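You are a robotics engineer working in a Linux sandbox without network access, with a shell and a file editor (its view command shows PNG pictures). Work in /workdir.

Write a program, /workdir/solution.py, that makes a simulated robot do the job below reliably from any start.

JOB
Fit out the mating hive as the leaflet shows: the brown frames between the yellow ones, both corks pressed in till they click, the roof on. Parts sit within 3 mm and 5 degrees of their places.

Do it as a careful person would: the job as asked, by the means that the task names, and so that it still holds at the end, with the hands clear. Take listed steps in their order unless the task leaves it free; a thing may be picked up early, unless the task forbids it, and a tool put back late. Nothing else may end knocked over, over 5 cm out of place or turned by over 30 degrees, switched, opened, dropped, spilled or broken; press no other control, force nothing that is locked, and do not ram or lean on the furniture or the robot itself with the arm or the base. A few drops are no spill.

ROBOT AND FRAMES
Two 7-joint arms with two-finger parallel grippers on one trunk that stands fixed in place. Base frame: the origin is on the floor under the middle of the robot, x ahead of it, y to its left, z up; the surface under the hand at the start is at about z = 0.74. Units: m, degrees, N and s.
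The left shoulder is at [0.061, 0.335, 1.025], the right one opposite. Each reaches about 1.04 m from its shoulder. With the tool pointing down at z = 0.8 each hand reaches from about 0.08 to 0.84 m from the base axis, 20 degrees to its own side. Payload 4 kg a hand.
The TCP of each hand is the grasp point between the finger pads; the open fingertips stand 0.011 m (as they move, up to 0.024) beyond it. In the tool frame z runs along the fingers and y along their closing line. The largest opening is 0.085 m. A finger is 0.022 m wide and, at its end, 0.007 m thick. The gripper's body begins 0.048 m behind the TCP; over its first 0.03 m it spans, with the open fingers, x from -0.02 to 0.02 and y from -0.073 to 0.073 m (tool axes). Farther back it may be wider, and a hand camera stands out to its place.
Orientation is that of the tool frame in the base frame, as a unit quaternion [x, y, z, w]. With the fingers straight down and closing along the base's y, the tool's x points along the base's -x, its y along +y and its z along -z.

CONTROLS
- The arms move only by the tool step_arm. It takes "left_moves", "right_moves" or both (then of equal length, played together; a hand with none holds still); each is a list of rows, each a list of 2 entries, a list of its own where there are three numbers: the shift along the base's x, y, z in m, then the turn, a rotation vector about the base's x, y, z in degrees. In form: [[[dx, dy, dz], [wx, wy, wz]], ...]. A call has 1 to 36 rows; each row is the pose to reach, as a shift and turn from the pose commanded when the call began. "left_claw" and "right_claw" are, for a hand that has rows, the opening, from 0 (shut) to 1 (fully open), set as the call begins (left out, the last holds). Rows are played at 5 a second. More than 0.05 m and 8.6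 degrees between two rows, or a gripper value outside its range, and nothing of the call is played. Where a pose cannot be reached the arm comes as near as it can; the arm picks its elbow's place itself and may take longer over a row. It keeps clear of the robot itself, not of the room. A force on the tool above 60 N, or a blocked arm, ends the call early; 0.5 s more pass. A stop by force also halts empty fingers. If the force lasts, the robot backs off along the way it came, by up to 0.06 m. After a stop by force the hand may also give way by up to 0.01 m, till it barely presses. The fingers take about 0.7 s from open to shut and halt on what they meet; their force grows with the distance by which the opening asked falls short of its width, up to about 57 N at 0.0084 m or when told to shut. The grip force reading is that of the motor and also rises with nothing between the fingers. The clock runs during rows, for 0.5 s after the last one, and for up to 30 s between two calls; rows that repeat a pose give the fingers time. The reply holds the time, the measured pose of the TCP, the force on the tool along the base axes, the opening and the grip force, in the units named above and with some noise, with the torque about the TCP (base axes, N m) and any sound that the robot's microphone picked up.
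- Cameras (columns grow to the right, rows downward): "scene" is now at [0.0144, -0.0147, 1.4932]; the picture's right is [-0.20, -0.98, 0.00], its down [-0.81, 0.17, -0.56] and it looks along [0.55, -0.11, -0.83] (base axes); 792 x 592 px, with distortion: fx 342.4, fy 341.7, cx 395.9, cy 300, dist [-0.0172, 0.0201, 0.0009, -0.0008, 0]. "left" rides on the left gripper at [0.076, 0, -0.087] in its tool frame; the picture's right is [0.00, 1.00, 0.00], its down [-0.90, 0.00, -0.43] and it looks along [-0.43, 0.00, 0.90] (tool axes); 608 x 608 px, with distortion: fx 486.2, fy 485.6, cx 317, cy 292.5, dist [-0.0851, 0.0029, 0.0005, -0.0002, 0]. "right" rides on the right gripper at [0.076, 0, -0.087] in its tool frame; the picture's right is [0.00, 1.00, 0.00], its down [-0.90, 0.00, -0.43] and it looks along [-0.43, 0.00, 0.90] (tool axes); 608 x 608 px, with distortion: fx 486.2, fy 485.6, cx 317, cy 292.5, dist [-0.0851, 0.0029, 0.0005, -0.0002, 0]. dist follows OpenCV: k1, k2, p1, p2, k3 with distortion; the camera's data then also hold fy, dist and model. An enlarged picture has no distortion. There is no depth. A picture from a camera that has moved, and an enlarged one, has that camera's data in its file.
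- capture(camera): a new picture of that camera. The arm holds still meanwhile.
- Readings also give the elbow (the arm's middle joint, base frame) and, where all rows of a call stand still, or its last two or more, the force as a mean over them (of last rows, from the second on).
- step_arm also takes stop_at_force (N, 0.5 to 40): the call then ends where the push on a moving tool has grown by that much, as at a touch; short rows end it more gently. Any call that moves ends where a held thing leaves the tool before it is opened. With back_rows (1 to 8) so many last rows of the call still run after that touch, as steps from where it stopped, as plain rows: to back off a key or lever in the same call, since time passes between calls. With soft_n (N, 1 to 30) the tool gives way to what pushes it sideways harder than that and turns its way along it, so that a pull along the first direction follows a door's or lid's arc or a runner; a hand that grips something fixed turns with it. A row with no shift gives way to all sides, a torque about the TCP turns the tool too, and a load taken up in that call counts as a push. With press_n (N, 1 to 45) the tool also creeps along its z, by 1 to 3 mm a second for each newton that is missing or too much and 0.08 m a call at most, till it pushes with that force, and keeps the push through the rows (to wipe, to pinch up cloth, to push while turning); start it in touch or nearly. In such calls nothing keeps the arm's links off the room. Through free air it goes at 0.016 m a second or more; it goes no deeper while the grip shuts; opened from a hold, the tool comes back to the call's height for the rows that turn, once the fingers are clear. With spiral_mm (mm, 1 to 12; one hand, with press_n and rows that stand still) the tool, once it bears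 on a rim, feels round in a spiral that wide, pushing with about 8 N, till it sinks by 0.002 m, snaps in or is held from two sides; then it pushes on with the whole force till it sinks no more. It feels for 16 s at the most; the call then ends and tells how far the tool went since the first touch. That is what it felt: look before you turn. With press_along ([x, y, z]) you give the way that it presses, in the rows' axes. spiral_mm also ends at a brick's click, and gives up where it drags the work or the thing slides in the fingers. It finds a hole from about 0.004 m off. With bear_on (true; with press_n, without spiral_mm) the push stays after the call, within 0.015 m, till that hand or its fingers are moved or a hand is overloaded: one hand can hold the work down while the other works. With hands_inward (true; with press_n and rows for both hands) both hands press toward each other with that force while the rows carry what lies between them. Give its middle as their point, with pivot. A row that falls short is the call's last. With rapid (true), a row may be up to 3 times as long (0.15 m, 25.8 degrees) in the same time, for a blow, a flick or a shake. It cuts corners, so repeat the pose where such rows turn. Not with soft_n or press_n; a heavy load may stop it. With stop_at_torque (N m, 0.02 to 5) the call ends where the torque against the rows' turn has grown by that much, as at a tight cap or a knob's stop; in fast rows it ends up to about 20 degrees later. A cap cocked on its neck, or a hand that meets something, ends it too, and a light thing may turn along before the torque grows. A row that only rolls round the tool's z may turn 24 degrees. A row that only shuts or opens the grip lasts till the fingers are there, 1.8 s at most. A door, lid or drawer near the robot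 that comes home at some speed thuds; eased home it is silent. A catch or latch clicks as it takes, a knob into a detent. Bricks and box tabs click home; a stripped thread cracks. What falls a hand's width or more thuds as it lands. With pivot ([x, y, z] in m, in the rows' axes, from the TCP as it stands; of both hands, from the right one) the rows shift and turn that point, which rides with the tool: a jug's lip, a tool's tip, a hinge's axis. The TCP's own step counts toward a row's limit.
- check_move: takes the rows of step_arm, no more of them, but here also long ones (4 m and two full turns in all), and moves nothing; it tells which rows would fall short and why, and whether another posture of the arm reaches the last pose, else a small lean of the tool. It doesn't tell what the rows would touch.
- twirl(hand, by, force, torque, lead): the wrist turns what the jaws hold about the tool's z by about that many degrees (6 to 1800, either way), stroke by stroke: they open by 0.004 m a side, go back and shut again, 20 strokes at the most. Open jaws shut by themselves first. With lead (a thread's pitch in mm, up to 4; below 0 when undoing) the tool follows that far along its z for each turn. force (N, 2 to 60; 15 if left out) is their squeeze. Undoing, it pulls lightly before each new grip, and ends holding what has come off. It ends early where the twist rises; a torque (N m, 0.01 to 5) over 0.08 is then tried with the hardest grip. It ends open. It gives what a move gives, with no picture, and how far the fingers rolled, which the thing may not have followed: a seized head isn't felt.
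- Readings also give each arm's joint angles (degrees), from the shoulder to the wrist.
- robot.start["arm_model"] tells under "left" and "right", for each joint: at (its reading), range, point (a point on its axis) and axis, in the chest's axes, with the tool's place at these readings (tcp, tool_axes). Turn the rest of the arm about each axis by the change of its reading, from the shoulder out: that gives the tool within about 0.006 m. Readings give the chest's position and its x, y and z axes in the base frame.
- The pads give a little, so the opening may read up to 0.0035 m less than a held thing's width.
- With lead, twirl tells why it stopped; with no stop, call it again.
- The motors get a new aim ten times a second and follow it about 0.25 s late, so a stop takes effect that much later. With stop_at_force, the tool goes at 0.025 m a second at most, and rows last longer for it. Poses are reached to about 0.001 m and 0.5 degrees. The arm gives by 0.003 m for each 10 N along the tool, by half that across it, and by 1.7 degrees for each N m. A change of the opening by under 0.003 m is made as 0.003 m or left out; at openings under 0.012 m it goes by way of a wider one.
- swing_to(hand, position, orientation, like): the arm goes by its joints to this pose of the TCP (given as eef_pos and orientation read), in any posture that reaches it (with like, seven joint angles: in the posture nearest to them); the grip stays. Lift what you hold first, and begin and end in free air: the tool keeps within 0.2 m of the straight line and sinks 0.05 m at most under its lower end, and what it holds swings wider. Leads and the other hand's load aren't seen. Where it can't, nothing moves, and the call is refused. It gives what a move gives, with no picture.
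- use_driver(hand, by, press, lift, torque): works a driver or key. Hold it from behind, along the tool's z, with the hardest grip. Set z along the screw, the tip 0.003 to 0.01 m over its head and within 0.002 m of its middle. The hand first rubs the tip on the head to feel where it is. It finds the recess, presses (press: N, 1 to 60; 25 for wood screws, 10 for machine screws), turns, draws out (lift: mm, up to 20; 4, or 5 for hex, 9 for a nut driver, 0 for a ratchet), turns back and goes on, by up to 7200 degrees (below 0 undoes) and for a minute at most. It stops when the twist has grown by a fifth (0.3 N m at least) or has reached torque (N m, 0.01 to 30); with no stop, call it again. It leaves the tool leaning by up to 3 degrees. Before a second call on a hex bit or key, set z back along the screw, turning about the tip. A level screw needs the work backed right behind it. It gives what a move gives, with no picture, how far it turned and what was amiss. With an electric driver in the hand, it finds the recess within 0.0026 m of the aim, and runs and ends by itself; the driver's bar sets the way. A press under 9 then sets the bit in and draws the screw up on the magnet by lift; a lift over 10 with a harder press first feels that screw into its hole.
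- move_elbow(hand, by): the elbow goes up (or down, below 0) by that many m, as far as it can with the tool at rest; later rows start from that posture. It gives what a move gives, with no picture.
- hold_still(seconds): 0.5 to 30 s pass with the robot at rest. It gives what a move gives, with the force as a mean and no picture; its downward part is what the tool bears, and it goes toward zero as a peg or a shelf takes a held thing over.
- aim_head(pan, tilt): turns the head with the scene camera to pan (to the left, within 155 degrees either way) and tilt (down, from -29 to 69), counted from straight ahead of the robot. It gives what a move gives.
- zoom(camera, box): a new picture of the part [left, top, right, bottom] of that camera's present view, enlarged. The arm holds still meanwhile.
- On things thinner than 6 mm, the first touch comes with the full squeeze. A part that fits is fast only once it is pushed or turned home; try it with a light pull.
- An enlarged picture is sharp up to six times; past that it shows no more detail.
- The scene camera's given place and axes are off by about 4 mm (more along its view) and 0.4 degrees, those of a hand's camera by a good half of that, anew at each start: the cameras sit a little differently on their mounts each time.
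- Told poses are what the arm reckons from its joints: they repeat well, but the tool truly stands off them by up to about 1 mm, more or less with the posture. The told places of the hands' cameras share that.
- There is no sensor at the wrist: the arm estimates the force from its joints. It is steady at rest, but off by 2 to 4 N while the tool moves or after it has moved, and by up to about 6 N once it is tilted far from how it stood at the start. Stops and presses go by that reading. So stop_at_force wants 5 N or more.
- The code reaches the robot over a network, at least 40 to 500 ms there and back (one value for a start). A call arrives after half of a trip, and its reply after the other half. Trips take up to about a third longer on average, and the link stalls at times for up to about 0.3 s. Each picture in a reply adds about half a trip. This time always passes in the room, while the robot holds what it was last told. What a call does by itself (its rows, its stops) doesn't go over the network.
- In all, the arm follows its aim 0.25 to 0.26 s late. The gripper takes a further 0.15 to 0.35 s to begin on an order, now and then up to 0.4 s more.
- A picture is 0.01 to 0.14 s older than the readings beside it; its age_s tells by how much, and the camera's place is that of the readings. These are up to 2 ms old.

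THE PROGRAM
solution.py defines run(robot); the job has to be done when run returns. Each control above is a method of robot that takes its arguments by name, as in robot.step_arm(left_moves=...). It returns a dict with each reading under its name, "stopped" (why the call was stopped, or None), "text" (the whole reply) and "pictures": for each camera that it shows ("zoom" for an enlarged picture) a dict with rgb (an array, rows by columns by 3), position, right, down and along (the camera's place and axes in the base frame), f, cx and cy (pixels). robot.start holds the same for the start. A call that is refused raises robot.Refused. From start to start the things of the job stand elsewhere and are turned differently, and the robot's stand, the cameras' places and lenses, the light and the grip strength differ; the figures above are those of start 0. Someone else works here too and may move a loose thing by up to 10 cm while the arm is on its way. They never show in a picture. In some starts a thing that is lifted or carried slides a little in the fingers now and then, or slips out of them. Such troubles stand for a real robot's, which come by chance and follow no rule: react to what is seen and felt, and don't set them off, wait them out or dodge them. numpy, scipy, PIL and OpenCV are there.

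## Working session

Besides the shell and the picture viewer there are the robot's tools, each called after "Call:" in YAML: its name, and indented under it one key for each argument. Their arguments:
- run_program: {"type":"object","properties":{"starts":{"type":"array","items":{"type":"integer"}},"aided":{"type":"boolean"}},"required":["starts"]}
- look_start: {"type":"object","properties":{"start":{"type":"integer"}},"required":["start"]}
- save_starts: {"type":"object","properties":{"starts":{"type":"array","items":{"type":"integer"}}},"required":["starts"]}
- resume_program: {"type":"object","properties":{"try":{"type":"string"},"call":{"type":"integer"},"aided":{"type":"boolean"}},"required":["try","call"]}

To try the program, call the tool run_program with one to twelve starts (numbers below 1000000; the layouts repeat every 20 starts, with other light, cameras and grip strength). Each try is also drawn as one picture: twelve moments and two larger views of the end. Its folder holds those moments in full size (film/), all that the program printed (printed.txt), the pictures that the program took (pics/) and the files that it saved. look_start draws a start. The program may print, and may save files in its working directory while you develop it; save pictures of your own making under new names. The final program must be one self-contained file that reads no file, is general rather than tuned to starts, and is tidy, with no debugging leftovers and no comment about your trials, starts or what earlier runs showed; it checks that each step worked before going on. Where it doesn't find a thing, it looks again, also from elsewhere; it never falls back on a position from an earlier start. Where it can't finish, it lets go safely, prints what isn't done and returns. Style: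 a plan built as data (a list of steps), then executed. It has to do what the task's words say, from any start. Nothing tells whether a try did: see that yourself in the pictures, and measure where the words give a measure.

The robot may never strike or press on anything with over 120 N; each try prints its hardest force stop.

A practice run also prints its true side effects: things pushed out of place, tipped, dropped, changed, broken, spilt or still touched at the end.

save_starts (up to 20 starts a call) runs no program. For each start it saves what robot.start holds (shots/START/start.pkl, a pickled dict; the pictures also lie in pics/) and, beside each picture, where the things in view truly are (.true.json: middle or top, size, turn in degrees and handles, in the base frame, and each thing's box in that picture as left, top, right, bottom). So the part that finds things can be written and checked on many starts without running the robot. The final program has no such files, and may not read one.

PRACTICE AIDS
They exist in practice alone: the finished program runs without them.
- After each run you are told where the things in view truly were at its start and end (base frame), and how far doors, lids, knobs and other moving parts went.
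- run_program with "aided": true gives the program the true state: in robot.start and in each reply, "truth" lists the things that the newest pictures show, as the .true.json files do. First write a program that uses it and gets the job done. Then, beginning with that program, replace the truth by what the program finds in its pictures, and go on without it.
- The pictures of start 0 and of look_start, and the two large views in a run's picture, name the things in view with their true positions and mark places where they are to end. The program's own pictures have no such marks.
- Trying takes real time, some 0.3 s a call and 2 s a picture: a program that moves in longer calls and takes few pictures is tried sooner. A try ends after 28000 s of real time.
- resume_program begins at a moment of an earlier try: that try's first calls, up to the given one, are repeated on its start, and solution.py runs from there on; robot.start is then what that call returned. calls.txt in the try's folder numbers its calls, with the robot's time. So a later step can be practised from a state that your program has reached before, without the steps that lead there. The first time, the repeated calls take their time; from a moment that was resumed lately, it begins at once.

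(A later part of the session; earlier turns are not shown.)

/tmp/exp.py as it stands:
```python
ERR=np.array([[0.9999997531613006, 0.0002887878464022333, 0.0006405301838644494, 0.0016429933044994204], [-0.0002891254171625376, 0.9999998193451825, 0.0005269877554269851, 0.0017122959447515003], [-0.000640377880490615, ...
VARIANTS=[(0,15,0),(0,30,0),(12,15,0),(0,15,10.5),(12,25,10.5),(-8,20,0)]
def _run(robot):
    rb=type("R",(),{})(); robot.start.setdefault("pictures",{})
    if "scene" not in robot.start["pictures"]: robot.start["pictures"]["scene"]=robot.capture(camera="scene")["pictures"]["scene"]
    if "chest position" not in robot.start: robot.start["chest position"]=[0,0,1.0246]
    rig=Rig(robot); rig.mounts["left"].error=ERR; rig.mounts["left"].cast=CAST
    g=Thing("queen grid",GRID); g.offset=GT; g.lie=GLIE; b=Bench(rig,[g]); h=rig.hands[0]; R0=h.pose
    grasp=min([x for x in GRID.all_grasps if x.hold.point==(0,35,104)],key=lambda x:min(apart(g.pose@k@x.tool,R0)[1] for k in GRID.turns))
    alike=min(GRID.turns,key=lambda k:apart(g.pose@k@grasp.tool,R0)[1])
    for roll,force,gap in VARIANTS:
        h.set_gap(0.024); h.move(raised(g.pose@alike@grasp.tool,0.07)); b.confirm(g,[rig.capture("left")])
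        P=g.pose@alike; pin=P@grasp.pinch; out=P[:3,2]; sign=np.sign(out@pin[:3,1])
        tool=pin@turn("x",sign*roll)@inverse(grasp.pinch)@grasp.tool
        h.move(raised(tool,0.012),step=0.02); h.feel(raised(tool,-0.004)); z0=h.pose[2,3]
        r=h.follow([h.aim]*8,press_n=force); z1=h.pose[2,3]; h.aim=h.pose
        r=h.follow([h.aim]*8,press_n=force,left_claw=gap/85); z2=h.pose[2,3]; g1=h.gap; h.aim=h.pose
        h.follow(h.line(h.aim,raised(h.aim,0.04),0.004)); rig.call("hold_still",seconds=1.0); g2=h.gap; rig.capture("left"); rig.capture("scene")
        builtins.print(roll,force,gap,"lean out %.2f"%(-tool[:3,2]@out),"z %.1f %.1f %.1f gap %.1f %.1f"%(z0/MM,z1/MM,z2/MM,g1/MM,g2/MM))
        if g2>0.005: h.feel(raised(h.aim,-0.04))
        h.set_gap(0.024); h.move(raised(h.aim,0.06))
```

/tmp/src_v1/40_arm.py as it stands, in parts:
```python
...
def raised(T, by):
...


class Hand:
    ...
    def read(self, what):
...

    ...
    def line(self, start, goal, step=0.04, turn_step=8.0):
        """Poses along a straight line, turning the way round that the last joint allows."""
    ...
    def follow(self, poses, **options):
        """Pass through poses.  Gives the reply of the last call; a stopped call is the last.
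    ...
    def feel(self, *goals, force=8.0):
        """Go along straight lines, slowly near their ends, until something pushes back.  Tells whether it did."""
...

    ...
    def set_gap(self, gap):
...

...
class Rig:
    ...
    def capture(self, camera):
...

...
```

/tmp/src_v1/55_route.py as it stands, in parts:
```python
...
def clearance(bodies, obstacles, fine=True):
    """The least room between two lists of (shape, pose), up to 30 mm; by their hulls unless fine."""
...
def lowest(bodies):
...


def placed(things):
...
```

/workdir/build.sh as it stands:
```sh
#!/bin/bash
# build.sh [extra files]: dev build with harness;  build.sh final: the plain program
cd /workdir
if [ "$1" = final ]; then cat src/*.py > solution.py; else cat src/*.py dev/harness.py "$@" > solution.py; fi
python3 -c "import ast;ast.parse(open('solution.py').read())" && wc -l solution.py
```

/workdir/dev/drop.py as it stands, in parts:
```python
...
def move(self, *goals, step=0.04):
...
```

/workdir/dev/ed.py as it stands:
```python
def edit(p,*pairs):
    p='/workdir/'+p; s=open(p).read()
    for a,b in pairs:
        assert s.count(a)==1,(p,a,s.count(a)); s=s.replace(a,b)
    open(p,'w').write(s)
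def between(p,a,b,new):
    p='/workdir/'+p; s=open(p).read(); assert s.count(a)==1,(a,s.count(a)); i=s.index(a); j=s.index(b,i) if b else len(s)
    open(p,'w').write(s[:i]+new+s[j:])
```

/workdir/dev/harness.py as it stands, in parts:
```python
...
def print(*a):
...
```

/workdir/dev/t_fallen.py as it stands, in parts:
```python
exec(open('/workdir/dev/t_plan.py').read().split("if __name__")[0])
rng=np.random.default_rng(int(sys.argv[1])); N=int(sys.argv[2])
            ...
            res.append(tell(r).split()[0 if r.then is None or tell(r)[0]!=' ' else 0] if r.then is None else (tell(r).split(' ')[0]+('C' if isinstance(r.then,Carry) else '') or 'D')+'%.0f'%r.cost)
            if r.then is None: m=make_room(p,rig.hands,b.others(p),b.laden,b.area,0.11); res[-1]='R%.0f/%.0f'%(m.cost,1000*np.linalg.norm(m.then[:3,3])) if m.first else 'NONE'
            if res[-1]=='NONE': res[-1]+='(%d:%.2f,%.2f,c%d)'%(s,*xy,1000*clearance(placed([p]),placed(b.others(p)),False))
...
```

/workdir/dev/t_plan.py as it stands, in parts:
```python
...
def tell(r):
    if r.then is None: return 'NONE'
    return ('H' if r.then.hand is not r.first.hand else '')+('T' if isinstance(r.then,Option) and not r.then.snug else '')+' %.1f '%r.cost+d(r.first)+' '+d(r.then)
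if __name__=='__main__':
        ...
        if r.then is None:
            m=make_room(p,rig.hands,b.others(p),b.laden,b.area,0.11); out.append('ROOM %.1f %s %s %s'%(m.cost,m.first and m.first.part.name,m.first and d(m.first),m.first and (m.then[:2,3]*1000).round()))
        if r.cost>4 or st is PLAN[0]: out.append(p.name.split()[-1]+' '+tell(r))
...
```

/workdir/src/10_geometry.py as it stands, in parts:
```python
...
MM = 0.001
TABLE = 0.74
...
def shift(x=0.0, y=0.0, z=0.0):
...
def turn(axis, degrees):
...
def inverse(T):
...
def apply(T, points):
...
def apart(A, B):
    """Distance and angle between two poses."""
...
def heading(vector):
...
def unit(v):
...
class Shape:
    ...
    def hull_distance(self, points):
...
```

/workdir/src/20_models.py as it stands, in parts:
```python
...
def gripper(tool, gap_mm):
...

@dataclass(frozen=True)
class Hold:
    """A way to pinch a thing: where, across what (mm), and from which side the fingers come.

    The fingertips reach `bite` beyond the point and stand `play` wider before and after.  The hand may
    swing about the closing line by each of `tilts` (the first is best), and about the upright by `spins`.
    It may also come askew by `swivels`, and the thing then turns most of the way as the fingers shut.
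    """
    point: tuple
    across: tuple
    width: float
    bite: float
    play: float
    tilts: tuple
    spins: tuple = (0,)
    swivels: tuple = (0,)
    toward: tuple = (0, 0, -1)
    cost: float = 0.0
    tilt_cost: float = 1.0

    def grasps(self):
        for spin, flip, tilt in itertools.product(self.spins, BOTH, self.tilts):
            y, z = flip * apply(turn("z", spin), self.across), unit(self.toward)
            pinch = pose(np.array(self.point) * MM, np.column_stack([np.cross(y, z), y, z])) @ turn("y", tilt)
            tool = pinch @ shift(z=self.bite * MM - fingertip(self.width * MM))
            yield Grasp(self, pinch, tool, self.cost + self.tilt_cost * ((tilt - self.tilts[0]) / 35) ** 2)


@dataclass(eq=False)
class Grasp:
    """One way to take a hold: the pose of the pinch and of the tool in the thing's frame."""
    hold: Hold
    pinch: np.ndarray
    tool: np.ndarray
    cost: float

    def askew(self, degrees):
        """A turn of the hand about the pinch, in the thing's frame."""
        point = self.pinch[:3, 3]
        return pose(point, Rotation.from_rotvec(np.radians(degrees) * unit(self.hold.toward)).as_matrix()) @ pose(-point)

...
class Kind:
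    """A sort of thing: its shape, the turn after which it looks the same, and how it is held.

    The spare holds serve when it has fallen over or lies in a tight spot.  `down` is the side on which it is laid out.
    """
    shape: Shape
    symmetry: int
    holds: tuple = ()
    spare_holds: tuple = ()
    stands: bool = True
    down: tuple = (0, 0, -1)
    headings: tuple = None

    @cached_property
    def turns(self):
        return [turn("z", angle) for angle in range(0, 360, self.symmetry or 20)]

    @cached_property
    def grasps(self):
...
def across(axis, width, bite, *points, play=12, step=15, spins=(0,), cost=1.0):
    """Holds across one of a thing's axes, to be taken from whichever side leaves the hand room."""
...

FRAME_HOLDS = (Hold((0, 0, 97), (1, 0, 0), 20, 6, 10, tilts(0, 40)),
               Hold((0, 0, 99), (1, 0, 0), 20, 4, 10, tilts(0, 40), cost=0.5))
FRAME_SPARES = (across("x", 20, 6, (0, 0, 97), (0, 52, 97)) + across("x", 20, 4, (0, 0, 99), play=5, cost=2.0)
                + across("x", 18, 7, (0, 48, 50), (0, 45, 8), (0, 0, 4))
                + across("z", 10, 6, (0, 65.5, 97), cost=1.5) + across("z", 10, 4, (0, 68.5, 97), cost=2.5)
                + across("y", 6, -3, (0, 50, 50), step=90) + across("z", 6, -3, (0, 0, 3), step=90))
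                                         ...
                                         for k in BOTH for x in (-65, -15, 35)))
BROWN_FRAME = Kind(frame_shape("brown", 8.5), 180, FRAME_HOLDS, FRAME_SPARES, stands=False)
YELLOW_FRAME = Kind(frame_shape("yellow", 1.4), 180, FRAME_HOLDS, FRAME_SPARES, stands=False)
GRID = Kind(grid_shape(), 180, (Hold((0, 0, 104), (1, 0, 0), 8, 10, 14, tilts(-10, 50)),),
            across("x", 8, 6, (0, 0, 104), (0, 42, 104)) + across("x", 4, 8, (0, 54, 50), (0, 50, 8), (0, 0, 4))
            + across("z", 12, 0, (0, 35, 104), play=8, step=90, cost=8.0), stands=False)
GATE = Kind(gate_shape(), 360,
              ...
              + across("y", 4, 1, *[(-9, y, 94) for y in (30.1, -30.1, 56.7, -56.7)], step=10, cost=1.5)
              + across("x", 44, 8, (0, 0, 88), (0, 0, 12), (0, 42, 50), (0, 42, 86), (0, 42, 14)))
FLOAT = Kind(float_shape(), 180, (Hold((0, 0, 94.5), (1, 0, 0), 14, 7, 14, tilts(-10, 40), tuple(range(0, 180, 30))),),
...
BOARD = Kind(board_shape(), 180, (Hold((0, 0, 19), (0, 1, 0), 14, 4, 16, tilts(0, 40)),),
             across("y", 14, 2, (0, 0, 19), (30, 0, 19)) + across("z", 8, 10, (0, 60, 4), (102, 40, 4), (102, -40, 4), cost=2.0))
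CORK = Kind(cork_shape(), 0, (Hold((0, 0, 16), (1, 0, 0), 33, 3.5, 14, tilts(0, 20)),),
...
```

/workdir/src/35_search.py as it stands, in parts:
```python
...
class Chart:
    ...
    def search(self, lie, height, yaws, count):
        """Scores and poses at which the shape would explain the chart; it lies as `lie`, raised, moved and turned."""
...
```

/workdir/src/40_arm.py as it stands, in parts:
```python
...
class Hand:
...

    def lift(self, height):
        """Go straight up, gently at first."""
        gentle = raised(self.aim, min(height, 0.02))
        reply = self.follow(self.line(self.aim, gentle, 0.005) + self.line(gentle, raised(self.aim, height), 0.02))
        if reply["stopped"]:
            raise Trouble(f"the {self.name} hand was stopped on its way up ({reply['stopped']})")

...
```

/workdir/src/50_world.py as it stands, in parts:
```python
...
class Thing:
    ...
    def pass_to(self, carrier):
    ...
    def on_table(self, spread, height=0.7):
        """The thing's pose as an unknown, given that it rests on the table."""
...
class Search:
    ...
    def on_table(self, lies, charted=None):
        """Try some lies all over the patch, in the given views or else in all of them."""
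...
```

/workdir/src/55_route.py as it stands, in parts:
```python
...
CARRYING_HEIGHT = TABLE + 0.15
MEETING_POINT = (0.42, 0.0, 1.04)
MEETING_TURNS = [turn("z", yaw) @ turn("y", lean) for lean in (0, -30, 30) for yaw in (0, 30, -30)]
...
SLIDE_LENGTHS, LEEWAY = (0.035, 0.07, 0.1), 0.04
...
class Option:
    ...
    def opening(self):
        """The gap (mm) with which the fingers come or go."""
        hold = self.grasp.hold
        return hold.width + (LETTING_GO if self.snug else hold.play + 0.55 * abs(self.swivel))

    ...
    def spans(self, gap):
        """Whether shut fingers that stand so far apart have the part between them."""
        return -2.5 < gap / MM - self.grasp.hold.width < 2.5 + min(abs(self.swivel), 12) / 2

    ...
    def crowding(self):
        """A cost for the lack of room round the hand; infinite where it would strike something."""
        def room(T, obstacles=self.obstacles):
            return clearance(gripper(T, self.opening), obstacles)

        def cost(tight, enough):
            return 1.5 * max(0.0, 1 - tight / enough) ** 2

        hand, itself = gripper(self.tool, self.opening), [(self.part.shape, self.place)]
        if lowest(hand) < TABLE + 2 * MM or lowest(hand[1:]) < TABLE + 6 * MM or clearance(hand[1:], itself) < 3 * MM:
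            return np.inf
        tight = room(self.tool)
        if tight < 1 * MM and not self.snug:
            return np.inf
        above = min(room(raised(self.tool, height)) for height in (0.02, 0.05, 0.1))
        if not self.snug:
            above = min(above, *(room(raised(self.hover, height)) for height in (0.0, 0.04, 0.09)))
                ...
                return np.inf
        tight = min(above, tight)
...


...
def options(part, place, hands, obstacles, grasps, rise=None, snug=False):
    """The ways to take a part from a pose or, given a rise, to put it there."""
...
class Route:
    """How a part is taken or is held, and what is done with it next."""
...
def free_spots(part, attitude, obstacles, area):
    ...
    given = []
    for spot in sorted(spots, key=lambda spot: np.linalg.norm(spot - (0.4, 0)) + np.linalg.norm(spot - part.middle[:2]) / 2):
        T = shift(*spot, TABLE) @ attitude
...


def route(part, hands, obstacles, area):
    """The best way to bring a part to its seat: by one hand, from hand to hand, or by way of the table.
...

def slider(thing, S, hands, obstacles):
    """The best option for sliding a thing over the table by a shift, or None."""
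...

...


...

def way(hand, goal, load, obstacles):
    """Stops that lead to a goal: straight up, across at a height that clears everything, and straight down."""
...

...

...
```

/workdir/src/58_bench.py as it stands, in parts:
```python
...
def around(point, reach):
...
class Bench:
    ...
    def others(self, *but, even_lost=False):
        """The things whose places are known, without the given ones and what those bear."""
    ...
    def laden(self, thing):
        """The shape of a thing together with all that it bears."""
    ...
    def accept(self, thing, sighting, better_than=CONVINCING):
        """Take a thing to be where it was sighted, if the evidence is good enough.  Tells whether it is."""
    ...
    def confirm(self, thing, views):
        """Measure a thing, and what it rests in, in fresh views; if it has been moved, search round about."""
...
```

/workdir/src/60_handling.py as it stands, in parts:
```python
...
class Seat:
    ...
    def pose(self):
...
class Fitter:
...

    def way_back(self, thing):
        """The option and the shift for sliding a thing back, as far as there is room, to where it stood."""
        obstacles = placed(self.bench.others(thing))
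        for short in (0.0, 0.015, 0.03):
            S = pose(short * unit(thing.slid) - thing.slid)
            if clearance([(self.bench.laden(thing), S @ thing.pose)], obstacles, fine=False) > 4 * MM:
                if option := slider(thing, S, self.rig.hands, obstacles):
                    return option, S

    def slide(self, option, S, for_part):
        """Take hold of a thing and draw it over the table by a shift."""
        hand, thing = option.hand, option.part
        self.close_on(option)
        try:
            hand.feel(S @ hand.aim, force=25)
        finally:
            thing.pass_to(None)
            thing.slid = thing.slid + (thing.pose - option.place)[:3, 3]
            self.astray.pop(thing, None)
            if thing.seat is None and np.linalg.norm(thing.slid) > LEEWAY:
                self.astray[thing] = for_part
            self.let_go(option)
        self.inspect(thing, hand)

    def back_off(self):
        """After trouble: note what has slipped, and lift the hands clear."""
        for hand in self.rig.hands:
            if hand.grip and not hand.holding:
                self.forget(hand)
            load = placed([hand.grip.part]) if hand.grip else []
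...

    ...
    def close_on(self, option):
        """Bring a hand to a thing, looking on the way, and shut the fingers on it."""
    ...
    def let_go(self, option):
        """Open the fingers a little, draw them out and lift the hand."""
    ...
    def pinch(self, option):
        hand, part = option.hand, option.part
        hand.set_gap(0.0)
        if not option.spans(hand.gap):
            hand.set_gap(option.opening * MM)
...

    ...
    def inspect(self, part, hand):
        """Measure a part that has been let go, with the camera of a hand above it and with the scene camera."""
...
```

View /tmp/show.png

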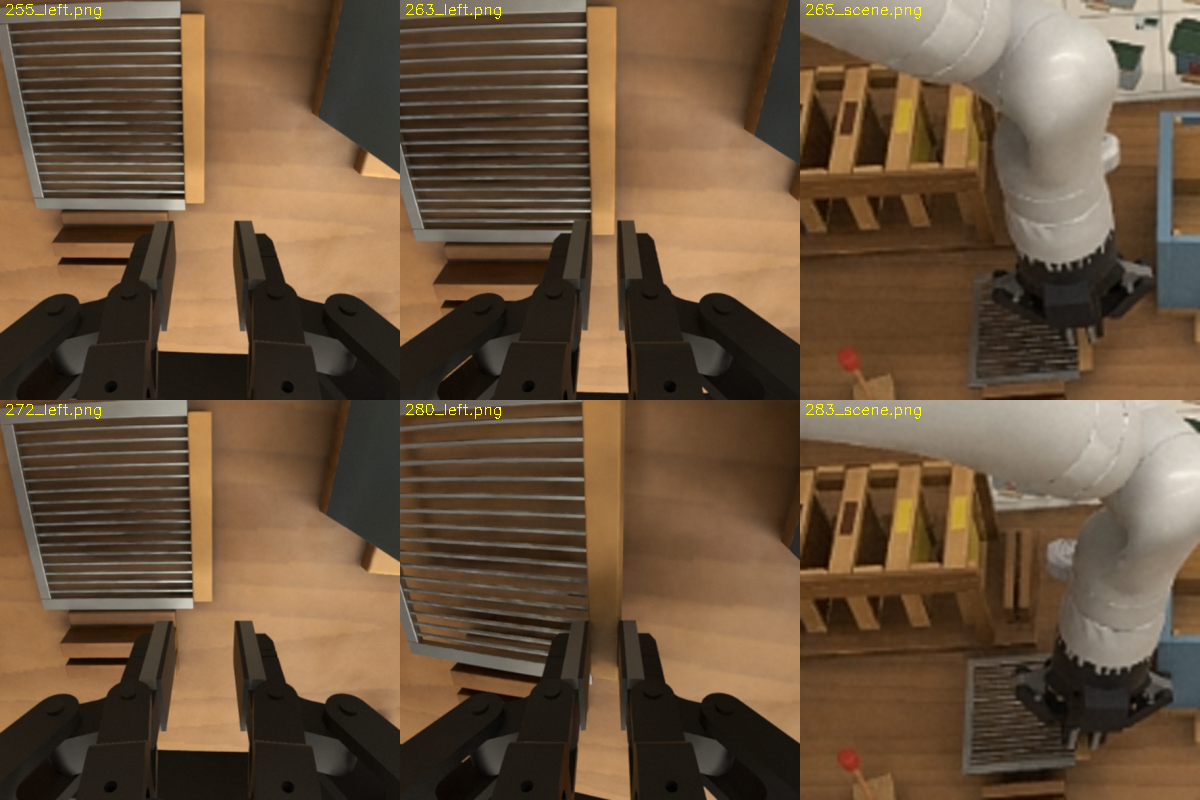

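```bash
cd /workdir && python3 - <<'EOF'
s=open('/tmp/exp.py').read()
s=s.replace("VARIANTS=[(0,15,0),(0,30,0),(12,15,0),(0,15,10.5),(12,25,10.5),(-8,20,0)]","VARIANTS=[(12,0,10.5),(12,15,9),(18,0,9),(18,15,10.5),(24,0,10.5),(8,15,10.5),(18,15,7)]")
s=s.replace("r=h.follow([h.aim]*8,press_n=force); z1","kw=dict(press_n=force) if force else {}; r=h.follow([h.aim]*8,**kw); z1").replace("[h.aim]*8,press_n=force,left_claw=gap/85)","[h.aim]*8,left_claw=gap/85,**kw)")
s=s.replace('''g2=h.gap; rig.capture("left"); rig.capture("scene")''','''g2=h.gap; A=h.aim
        if g2/MM>gap+0.7:
            try: h.move(raised(A,0.1),step=0.02); h.move(shift(0,0.08,0.1)@A); h.move(raised(A,0.1))
            except Trouble as t: builtins.print(t)
        g3=h.gap; rig.capture("scene"); builtins.print([(x["centre"],x["tilt"]) for x in TRUTH["now"] if x["name"]=="queen grid"],"gap %.1f"%(g3/MM),end=" "); h.move(A)''')
s=s.replace('''b.confirm(g,[rig.capture("left")])''','''b.accept(g,b.search(g,[rig.capture("left")],around(g.middle,0.08)).on_table([g.lie])); alike=min(GRID.turns,key=lambda k:apart(g.pose@k@grasp.tool,R0)[1])''')
s=s.replace("if g2>0.005: h.feel","if g3/MM>gap+0.7: h.feel")
open('/tmp/exp.py','w').write(s)
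EOF
./build.sh /tmp/exp.py
```

```text
2477 solution.py
```

Call:
resume_program:
  try: "016_start3"
  call: 166
  aided: true

```text
start 3: the program ran to its end; ended at 614 s after 123 calls; force stops 0; side effects: none; picture: runs/018_start3/film.png
truly, at the start (base frame, m): mating hive middle [0.451, -0.072, 0.802], turned -91.0 degrees; foundation frame middle [0.593, 0.232, 0.811], turned -87.0 degrees; comb frame middle [0.587, 0.332, 0.811], turned -87.0 degrees; comb frame middle [0.59, 0.282, 0.811], turned -87.0 degrees; foundation frame middle [0.596, 0.182, 0.811], turned -87.0 degrees; queen grid middle [0.599, 0.14, 0.807], turned -87.0 degrees; syrup feeder middle [0.327, 0.403, 0.79], turned 151.0 degrees; feeder float middle [0.359, 0.244, 0.791], turned 109.0 degrees; entrance gate middle [0.296, -0.014, 0.745], turned 148.0 degrees; crown board middle [0.712, -0.339, 0.752], turned -180.0 degrees; hive roof middle [0.36, -0.377, 0.781], turned -90.0 degrees; feed hole cork middle [0.276, -0.085, 0.751], turned -83.0 degrees; feed hole cork middle [0.301, -0.185, 0.751], turned -121.0 degrees; frame holder middle [0.593, 0.242, 0.802], turned -87.0 degrees; gate rest middle [0.36, 0.115, 0.753], turned -90.0 degrees; leaflet middle [0.819, 0.001, 0.873], turned -85.0 degrees
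truly, at the end (base frame, m): mating hive middle [0.505, -0.115, 0.802], turned -91.0 degrees; foundation frame middle [0.593, 0.232, 0.811], turned -87.0 degrees; comb frame middle [0.587, 0.332, 0.811], turned -87.0 degrees; comb frame middle [0.59, 0.282, 0.811], turned -87.0 degrees; foundation frame middle [0.596, 0.182, 0.811], turned -87.0 degrees; queen grid middle [0.441, 0.126, 0.743], turned -86.0 degrees; syrup feeder middle [0.327, 0.403, 0.79], turned 151.0 degrees; feeder float middle [0.359, 0.244, 0.791], turned 109.0 degrees; entrance gate middle [0.438, -0.083, 0.783], turned -91.0 degrees; crown board middle [0.712, -0.339, 0.752], turned -180.0 degrees; hive roof middle [0.36, -0.377, 0.781], turned -90.0 degrees; feed hole cork middle [0.276, -0.085, 0.751], turned -83.0 degrees; feed hole cork middle [0.301, -0.185, 0.751], turned -121.0 degrees; gate rest middle [0.357, 0.115, 0.753], turned -86.0 degrees; frame holder middle [0.593, 0.242, 0.802], turned -87.0 degrees; leaflet middle [0.819, 0.001, 0.873], turned -85.0 degrees
[([0.444, 0.114, 0.882], 89)] gap 12.2 12 0 10.5 lean out 0.21 z 766.7 766.6 768.0 gap 12.2 12.2
[([0.444, 0.115, 0.875], 89)] gap 12.2 12 15 9 lean out 0.21 z 767.0 766.7 767.9 gap 12.2 12.2
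[([0.443, 0.118, 0.743], 89)] gap 8.6 18 0 9 lean out 0.31 z 767.7 767.9 769.7 gap 12.2 8.6
[([0.443, 0.118, 0.876], 89)] gap 13.0 18 15 10.5 lean out 0.31 z 766.7 765.2 766.7 gap 13.0 13.0
[([0.443, 0.119, 0.743], 89)] gap 10.8 24 0 10.5 lean out 0.41 z 768.1 768.2 767.6 gap 10.8 10.8
[([0.442, 0.119, 0.875], 88)] gap 11.9 8 15 10.5 lean out 0.14 z 767.8 767.2 768.8 gap 11.9 11.9
[([0.441, 0.126, 0.743], 89)] gap 7.6 18 15 7 lean out 0.31 z 767.9 766.3 769.9 gap 0.4 7.6
```

```bash
cd /workdir && cat > /tmp/e.py <<'EOF'
exec(open('dev/ed.py').read())
edit('src/20_models.py',
('''    It may also come askew by `swivels`, and the thing then turns most of the way as the fingers shut.
''','''    It may also come askew by `swivels`, and the thing then turns most of the way as the fingers shut.
    They are told to go `squeeze` short of the width; with no squeeze, their tips only bear on the thing.
'''),
('''    tilt_cost: float = 1.0

''','''    tilt_cost: float = 1.0
    squeeze: float = np.inf

'''),
('''    The spare holds serve when it has fallen over or lies in a tight spot.  `down` is the side on which it is laid out.
''','''    The spare holds serve when it has fallen over or lies in a tight spot, and by the drags it can be drawn over
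    the table.  `down` is the side on which it is laid out.
'''),
('''    spare_holds: tuple = ()
''','''    spare_holds: tuple = ()
    drags: tuple = ()
'''),
('''FRAME_HOLDS = (''','''def drags(point, toward, width, *lines):
    """Holds in which the fingertips, set apart along one of the lines, bear on a face."""
    return tuple(Hold(point, line, width, -2 - 11 * np.sin(np.radians(tilt)), 0, (tilt, -tilt), toward=toward,
                      cost=tilt / 15, tilt_cost=0.0, squeeze=0) for line in lines for tilt in (0, 15, 30))


FRAME_DRAGS = drags((10, 0, 51), (-1, 0, 0), 84, (0, 0, 1))
FRAME_HOLDS = ('''),
('FRAME_HOLDS, FRAME_SPARES, stands=False)\nYELLOW','FRAME_HOLDS, FRAME_SPARES, FRAME_DRAGS, stands=False)\nYELLOW'),
('FRAME_HOLDS, FRAME_SPARES, stands=False)\nGRID','FRAME_HOLDS, FRAME_SPARES, FRAME_DRAGS, stands=False)\nGRID'),
('''            + across("z", 12, 0, (0, 35, 104), play=8, step=90, cost=8.0), stands=False)''',
'''            + tuple(Hold((0, y, 104), (-0.208, 0, 0.978), 12, 0, 9, (0,), toward=(-0.978, 0, -0.208), cost=5.0, squeeze=2.7)
                    for y in (35, -35)),
            drags((2, 0, 55), (-1, 0, 0), 50, (0, 0, 1), (0, 1, 0)), stands=False)'''),
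('''(0, 42, 86), (0, 42, 14)))''','''(0, 42, 86), (0, 42, 14)),
              drags((22, 0, 50), (-1, 0, 0), 54, (0, 0, 1), (0, 1, 0)))'''),
('''(102, -40, 4), cost=2.0))''','''(102, -40, 4), cost=2.0),
             drags((0, 0, 0), (0, 0, 1), 54, (1, 0, 0)))'''))
edit('src/55_route.py',
('''        return -2.5 < gap / MM - self.grasp.hold.width < 2.5 + min(abs(self.swivel), 12) / 2''',
'''        hold = self.grasp.hold
        return not hold.squeeze or -min(2.5, hold.squeeze / 2) < gap / MM - hold.width < 2.5 + min(abs(self.swivel), 12) / 2'''),
('''        if lowest(hand) < TABLE + 2 * MM or lowest(hand[1:]) < TABLE + 6 * MM or clearance(hand[1:], itself) < 3 * MM:
''','''        floor = TABLE + (2 if self.grasp.hold.squeeze == np.inf else -1) * MM
        if lowest(hand) < floor or lowest(hand[1:]) < TABLE + 6 * MM or clearance(hand[1:], itself) < 3 * MM:
'''))
between('src/55_route.py','def slider(','def way(','''@dataclass
class Slide:
    """A move of a thing over the table: a shift, and a turn about its middle."""
    thing: Thing
    along: np.ndarray
    degrees: float = 0.0

    def motion(self, share=1.0):
        middle = self.thing.middle
        return pose(middle + share * self.along) @ turn("z", share * self.degrees) @ pose(-middle)

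    def best_option(self, hands, obstacles):
        """The hand and grasp that suit this slide best, or None."""
        def cost(option):
            tools = [self.motion(share) @ option.tool for share in np.linspace(0, 1, 7)]
            strain = max(option.hand.strain(T) for T in tools + [raised(tools[-1], 0.08)])
            if strain == np.inf or min(clearance(gripper(T, option.opening), obstacles) for T in tools[2::2]) < 5 * MM:
                return np.inf
            return option.strain + option.crowding + strain

        thing = self.thing
        grasps = [grasp for hold in thing.kind.drags for grasp in hold.grasps()] or thing.kind.grasps
        offers = [(cost(option), option) for option in options(thing, thing.pose, hands, obstacles, grasps)]
        least, option = min(offers, key=lambda offer: offer[0], default=(np.inf, None))
        return option if least < np.inf else None


def slides(part, things, farthest):
    """The slides that may let a hand get at a part, each with a cost: of the part itself, or of a neighbour."""
    if part.flat and part.kind.drags:
        inward = heading(HANDY_SPOT - part.middle[:2])
        for length, degrees in itertools.product((0.0,) + SLIDE_LENGTHS + (0.16,), (0, 45, -45, 90, -90, 135, -135)):
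            for turned in (0, 45, -45, 90, -90) if length else (0,):
                cost = 20 * length + abs(degrees) / 90 + abs(turned) / 90
                yield cost, Slide(part, length * turn("z", inward + turned)[:3, 0], degrees)
    for thing in things:
        if thing.flat and thing.kind.holds and thing.shape.hull_distance(apply(inverse(thing.pose), part.middle[None]))[0] < 0.2:
            for length, turned in itertools.product(SLIDE_LENGTHS, (0, 25, -25, 50, -50, 75, -75, 100, -100)):
                along = length * turn("z", heading(thing.middle - part.middle) + turned)[:3, 0]
                if thing.seat or np.linalg.norm(thing.slid + along) <= farthest:
                    yield 1 + 30 * length + abs(turned) / 200, Slide(thing, along)


def make_room(part, hands, things, laden, area, farthest):
    """The best slide after which a part has a route, with the option for making it."""
    best = Route()
    for toll, slide in sorted(slides(part, things, farthest), key=lambda offer: offer[0]):
        if best.cost < toll + 7:
            break
        thing = slide.thing
        rest = placed(other for other in things if thing not in other.stack)
        beside = rest + placed([part] if thing is not part else [])
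        start, shape = thing.offset, laden(thing)
        room = [clearance([(shape, slide.motion(share) @ start)], beside, fine=False) for share in np.linspace(0, 1, 5)]
        if min(room[1:]) < min(room[0], 6 * MM) - 1e-6 or not (option := slide.best_option(hands, rest)):
            continue
        thing.offset = slide.motion() @ start
        cost = route(part, hands, placed(things), area).cost + toll
        thing.offset = start
        best = min(best, Route(cost, option, slide))
    return best


''')
edit('src/55_route.py',('''MEETING_POINT = (''','''HANDY_SPOT = np.array([0.4, 0.0])
MEETING_POINT = ('''),('np.linalg.norm(spot - (0.4, 0))','np.linalg.norm(spot - HANDY_SPOT)'))
between('src/60_handling.py','    def way_back(','    def back_off(','''    def way_back(self, thing):
        """The option and the slide that bring a thing back, as far as there is room, to where it stood."""
        obstacles = placed(self.bench.others(thing))
        for short in (0.0, 0.015, 0.03):
            slide = Slide(thing, short * unit(thing.slid) - thing.slid)
            if clearance([(self.bench.laden(thing), slide.motion() @ thing.pose)], obstacles, fine=False) > 4 * MM:
                if option := slide.best_option(self.rig.hands, obstacles):
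                    return option, slide

    def slide(self, option, slide, for_part):
        """Take hold of a thing, or bear on it, and draw it over the table."""
        hand, thing = option.hand, option.part
        self.close_on(option)
        try:
            goal = slide.motion() @ hand.aim
            if option.grasp.hold.squeeze:
                hand.feel(goal, force=25)
            else:
                hand.wipe(goal)
        finally:
            thing.pass_to(None)
            thing.slid = thing.slid + (thing.pose - option.place)[:3, 3]
            self.astray.pop(thing, None)
            if thing.seat is None and np.linalg.norm(thing.slid) > LEEWAY:
                self.astray[thing] = for_part
            self.let_go(option)
        self.inspect(thing, hand)

''')
edit('src/60_handling.py',
('''        hand.set_gap(0.0)
        if not option.spans''','''        hand.set_gap(max(0.0, option.grasp.hold.width - option.grasp.hold.squeeze) * MM)
        if not option.spans'''))
edit('src/40_arm.py',('''    def lift(self, height):''','''    def wipe(self, goal):
        """Bear down on what lies just under the fingertips, and take it along to a goal."""
        self.follow([self.aim] * 6 + self.line(self.aim, goal, 6 * MM, 5), press_n=12, press_along=[0, 0, -1])
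        self.aim = self.pose

    def lift(self, height):'''))
edit('dev/t_fallen.py',("'R%.0f/%.0f'%(m.cost,1000*np.linalg.norm(m.then[:3,3]))","'R%.0f/%s/%.0f/%d'%(m.cost,m.then.thing.name[-4:],1000*np.linalg.norm(m.then.along),m.then.degrees)"),("if r.then is None: m=","if r.cost>12: m="))
edit('dev/t_plan.py',("(m.then[:2,3]*1000).round()","(m.then.along*1000).round()"),("if r.then is None:\n            m=","if r.cost>12:\n            m="))
EOF
python3 /tmp/e.py; export OMP_NUM_THREADS=1 OPENBLAS_NUM_THREADS=1
(timeout 570 python3 dev/t_fallen.py 1 12 feeder:1 > /tmp/a.txt 2>&1; python3 dev/t_plan.py 14 19 >>/tmp/a.txt 2>&1 ) & timeout 570 python3 dev/t_fallen.py 2 8 queen_grid:1 first_brown_frame:1 crown_board:1 > /tmp/b.txt 2>&1; wait; tail -n 8 /tmp/a.txt /tmp/b.txt | cut -c1-330
```

```text
==> /tmp/a.txt <==
feeder 1 [-1.  0.  0.] 29s H6 H6 T7 H5 H5 H6 R9/hive/35/0 R6/eder/35/45 H4 T7 H5 H4
14 12s ROOM 6.4 frame holder l0:0.1+0.0 [-29.  19.   0.] | gate NONE
19 14s ROOM 9.6 hive l0:0.0+0.0 [-33.  11.   0.] | gate NONE

==> /tmp/b.txt <==
queen grid 1 [1. 0. 0.] 41s R10/grid/35/0 R8/hive/35/0 H6 R9/lder/35/0 R8/grid/35/0 NONE(18:0.77,0.02,c9) NONE(10:0.73,-0.03,c7) NONE(5:0.71,0.03,c7)
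first brown frame 1 [1. 0. 0.] 4s R8/lder/35/0 H5 H5 R6/rame/35/0 H4 H5 H5 H4
crown board 1 [0. 0. 1.] 73s NONE(14:0.70,-0.42,c30) NONE(14:0.76,-0.43,c30) NONE(1:0.60,-0.21,c2) NONE(5:0.68,-0.26,c30) NONE(12:0.75,-0.44,c30) NONE(15:0.57,-0.32,c9) NONE(8:0.65,-0.36,c24) NONE(9:0.65,-0.39,c30)
```

```bash
cd /workdir && python3 - <<'EOF'
exec(open('/workdir/dev/ed.py').read())
edit('src/20_models.py',('''(102, -40, 4), cost=2.0),
             drags((0, 0, 0), (0, 0, 1), 54, (1, 0, 0)))''','''(102, -40, 4), cost=2.0))'''))
EOF
echo 'DROP_ONLY={"queen grid","feeder"}; DROP_P=1; DROP_TABLE=True; STOP_AFTER="feeder"; MOVES_PER_STEP=12' > /tmp/cfg.py; ./build.sh dev/drop.py /tmp/cfg.py
```

```text
2536 solution.py
```

Call:
run_program:
  starts: [0,3,6]
  aided: true

```text
start 0: the program ran to its end; ended at 700 s after 272 calls; force stops 0; side effects: none; picture: runs/019_start0/film.png
truly, at the start (base frame, m): mating hive middle [0.568, -0.096, 0.802], turned -79.0 degrees; foundation frame middle [0.558, 0.212, 0.811], turned -82.0 degrees; comb frame middle [0.545, 0.311, 0.811], turned -82.0 degrees; comb frame middle [0.552, 0.261, 0.811], turned -82.0 degrees; foundation frame middle [0.565, 0.162, 0.811], turned -82.0 degrees; queen grid middle [0.571, 0.121, 0.807], turned -82.0 degrees; syrup feeder middle [0.383, 0.233, 0.79], turned 30.0 degrees; feeder float middle [0.387, -0.024, 0.791], turned 116.0 degrees; entrance gate middle [0.79, 0.121, 0.745], turned 0.0 degrees; crown board middle [0.641, -0.402, 0.752], turned -90.0 degrees; hive roof middle [0.434, -0.433, 0.781], turned -96.0 degrees; feed hole cork middle [0.393, -0.147, 0.751], turned -79.0 degrees; feed hole cork middle [0.328, -0.164, 0.751], turned -86.0 degrees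; gate rest middle [0.41, 0.065, 0.753], turned -90.0 degrees; frame holder middle [0.557, 0.221, 0.802], turned -82.0 degrees
truly, at the end (base frame, m): mating hive middle [0.57, -0.101, 0.802], turned -78.0 degrees; foundation frame middle [0.558, 0.212, 0.811], turned -82.0 degrees; comb frame middle [0.545, 0.311, 0.811], turned -82.0 degrees; comb frame middle [0.552, 0.261, 0.811], turned -82.0 degrees; foundation frame middle [0.565, 0.162, 0.811], turned -82.0 degrees; queen grid middle [0.524, 0.06, 0.765], turned -78.0 degrees; syrup feeder middle [0.383, 0.233, 0.79], turned 30.0 degrees; feeder float middle [0.387, -0.024, 0.791], turned 116.0 degrees; entrance gate middle [0.496, -0.085, 0.783], turned -78.0 degrees; crown board middle [0.641, -0.402, 0.752], turned -90.0 degrees; hive roof middle [0.434, -0.433, 0.781], turned -96.0 degrees; feed hole cork middle [0.393, -0.147, 0.751], turned -79.0 degrees; feed hole cork middle [0.328, -0.164, 0.751], turned -86.0 degrees
[104] queen grid: DEV DROP 
[133] queen grid: the fingers did not close on it 
[150] queen grid: the fingers did not close on it 
[167] queen grid: the fingers did not close on it 
[184] queen grid: the fingers did not close on it 
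[201] queen grid: the fingers did not close on it 
[218] queen grid: the fingers did not close on it 
[235] queen grid: the fingers did not close on it 
[252] queen grid: the fingers did not close on it 
[269] queen grid: the fingers did not close on it 
[272] Not done: queen grid, feeder, float, first brown frame, seco

start 3: the program ran to its end; ended at 571 s after 208 calls; force stops 0; side effects: none; picture: runs/019_start3/film.png
truly, at the start (base frame, m): mating hive middle [0.451, -0.072, 0.802], turned -91.0 degrees; foundation frame middle [0.593, 0.232, 0.811], turned -87.0 degrees; comb frame middle [0.587, 0.332, 0.811], turned -87.0 degrees; comb frame middle [0.59, 0.282, 0.811], turned -87.0 degrees; foundation frame middle [0.596, 0.182, 0.811], turned -87.0 degrees; queen grid middle [0.599, 0.14, 0.807], turned -87.0 degrees; syrup feeder middle [0.327, 0.403, 0.79], turned 151.0 degrees; feeder float middle [0.359, 0.244, 0.791], turned 109.0 degrees; entrance gate middle [0.296, -0.014, 0.745], turned 148.0 degrees; crown board middle [0.712, -0.339, 0.752], turned -180.0 degrees; hive roof middle [0.36, -0.377, 0.781], turned -90.0 degrees; feed hole cork middle [0.276, -0.085, 0.751], turned -83.0 degrees; feed hole cork middle [0.301, -0.185, 0.751], turned -121.0 degrees; frame holder middle [0.593, 0.242, 0.802], turned -87.0 degrees; gate rest middle [0.36, 0.115, 0.753], turned -90.0 degrees; leaflet middle [0.819, 0.001, 0.873], turned -85.0 degrees
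truly, at the end (base frame, m): mating hive middle [0.451, -0.072, 0.802], turned -91.0 degrees; foundation frame middle [0.593, 0.232, 0.811], turned -87.0 degrees; comb frame middle [0.587, 0.332, 0.811], turned -87.0 degrees; comb frame middle [0.59, 0.282, 0.811], turned -87.0 degrees; foundation frame middle [0.596, 0.182, 0.811], turned -87.0 degrees; queen grid middle [0.295, 0.001, 0.743], turned -81.0 degrees; syrup feeder middle [0.327, 0.403, 0.79], turned 151.0 degrees; feeder float middle [0.359, 0.244, 0.791], turned 109.0 degrees; entrance gate middle [0.383, -0.041, 0.783], turned -91.0 degrees; crown board middle [0.712, -0.339, 0.752], turned -180.0 degrees; hive roof middle [0.36, -0.377, 0.781], turned -90.0 degrees; feed hole cork middle [0.269, -0.081, 0.755], turned -88.0 degrees; feed hole cork middle [0.301, -0.185, 0.751], turned -121.0 degrees
[105] queen grid: DEV DROP 
[130] queen grid: the queen grid is not where it was 
[158] queen grid: the fingers did not close on it 
[167] queen grid: it lies elsewhere than was thought 
[175] queen grid: it lies elsewhere than was thought 
[183] queen grid: it lies elsewhere than was thought 
[195] queen grid: the first cork is not where it was 
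[205] queen grid: the hand met something on its way down 
[206] queen grid: no hand can bring it to its place 
[208] Not done: queen grid, feeder, float, first brown frame, seco

start 6: the program ran to its end; ended at 616 s after 273 calls; force stops 0; side effects: none; picture: runs/019_start6/film.png
truly, at the start (base frame, m): mating hive middle [0.482, -0.115, 0.802], turned -92.0 degrees; foundation frame middle [0.601, 0.194, 0.811], turned -117.0 degrees; comb frame middle [0.646, 0.283, 0.811], turned -117.0 degrees; comb frame middle [0.623, 0.238, 0.811], turned -117.0 degrees; foundation frame middle [0.578, 0.149, 0.811], turned -117.0 degrees; queen grid middle [0.559, 0.112, 0.807], turned -117.0 degrees; syrup feeder middle [0.402, 0.257, 0.79], turned 176.0 degrees; feeder float middle [0.308, -0.024, 0.791], turned 124.0 degrees; entrance gate middle [0.329, 0.158, 0.745], turned -81.0 degrees; crown board middle [0.731, -0.439, 0.752], turned 2.0 degrees; hive roof middle [0.403, -0.413, 0.781], turned -78.0 degrees; feed hole cork middle [0.327, -0.155, 0.751], turned -113.0 degrees; feed hole cork middle [0.322, -0.215, 0.751], turned 134.0 degrees; gate rest middle [0.36, 0.065, 0.753], turned -90.0 degrees; frame holder middle [0.605, 0.203, 0.802], turned -117.0 degrees
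truly, at the end (base frame, m): mating hive middle [0.482, -0.115, 0.802], turned -92.0 degrees; foundation frame middle [0.601, 0.194, 0.811], turned -117.0 degrees; comb frame middle [0.646, 0.283, 0.811], turned -117.0 degrees; comb frame middle [0.623, 0.238, 0.811], turned -117.0 degrees; foundation frame middle [0.578, 0.149, 0.811], turned -117.0 degrees; queen grid middle [0.554, 0.059, 0.765], turned -113.0 degrees; syrup feeder middle [0.402, 0.257, 0.79], turned 176.0 degrees; feeder float middle [0.308, -0.024, 0.791], turned 124.0 degrees; entrance gate middle [0.415, -0.082, 0.783], turned -92.0 degrees; crown board middle [0.731, -0.439, 0.752], turned 2.0 degrees; hive roof middle [0.403, -0.413, 0.781], turned -78.0 degrees; feed hole cork middle [0.327, -0.155, 0.751], turned -113.0 degrees; feed hole cork middle [0.322, -0.215, 0.751], turned 134.0 degrees
[105] queen grid: DEV DROP 
[134] queen grid: the fingers did not close on it 
[151] queen grid: the fingers did not close on it 
[168] queen grid: the fingers did not close on it 
[185] queen grid: the fingers did not close on it 
[202] queen grid: the fingers did not close on it 
[219] queen grid: the fingers did not close on it 
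[236] queen grid: the fingers did not close on it 
[253] queen grid: the fingers did not close on it 
[270] queen grid: the fingers did not close on it 
[273] Not done: queen grid, feeder, float, first brown frame, seco
```

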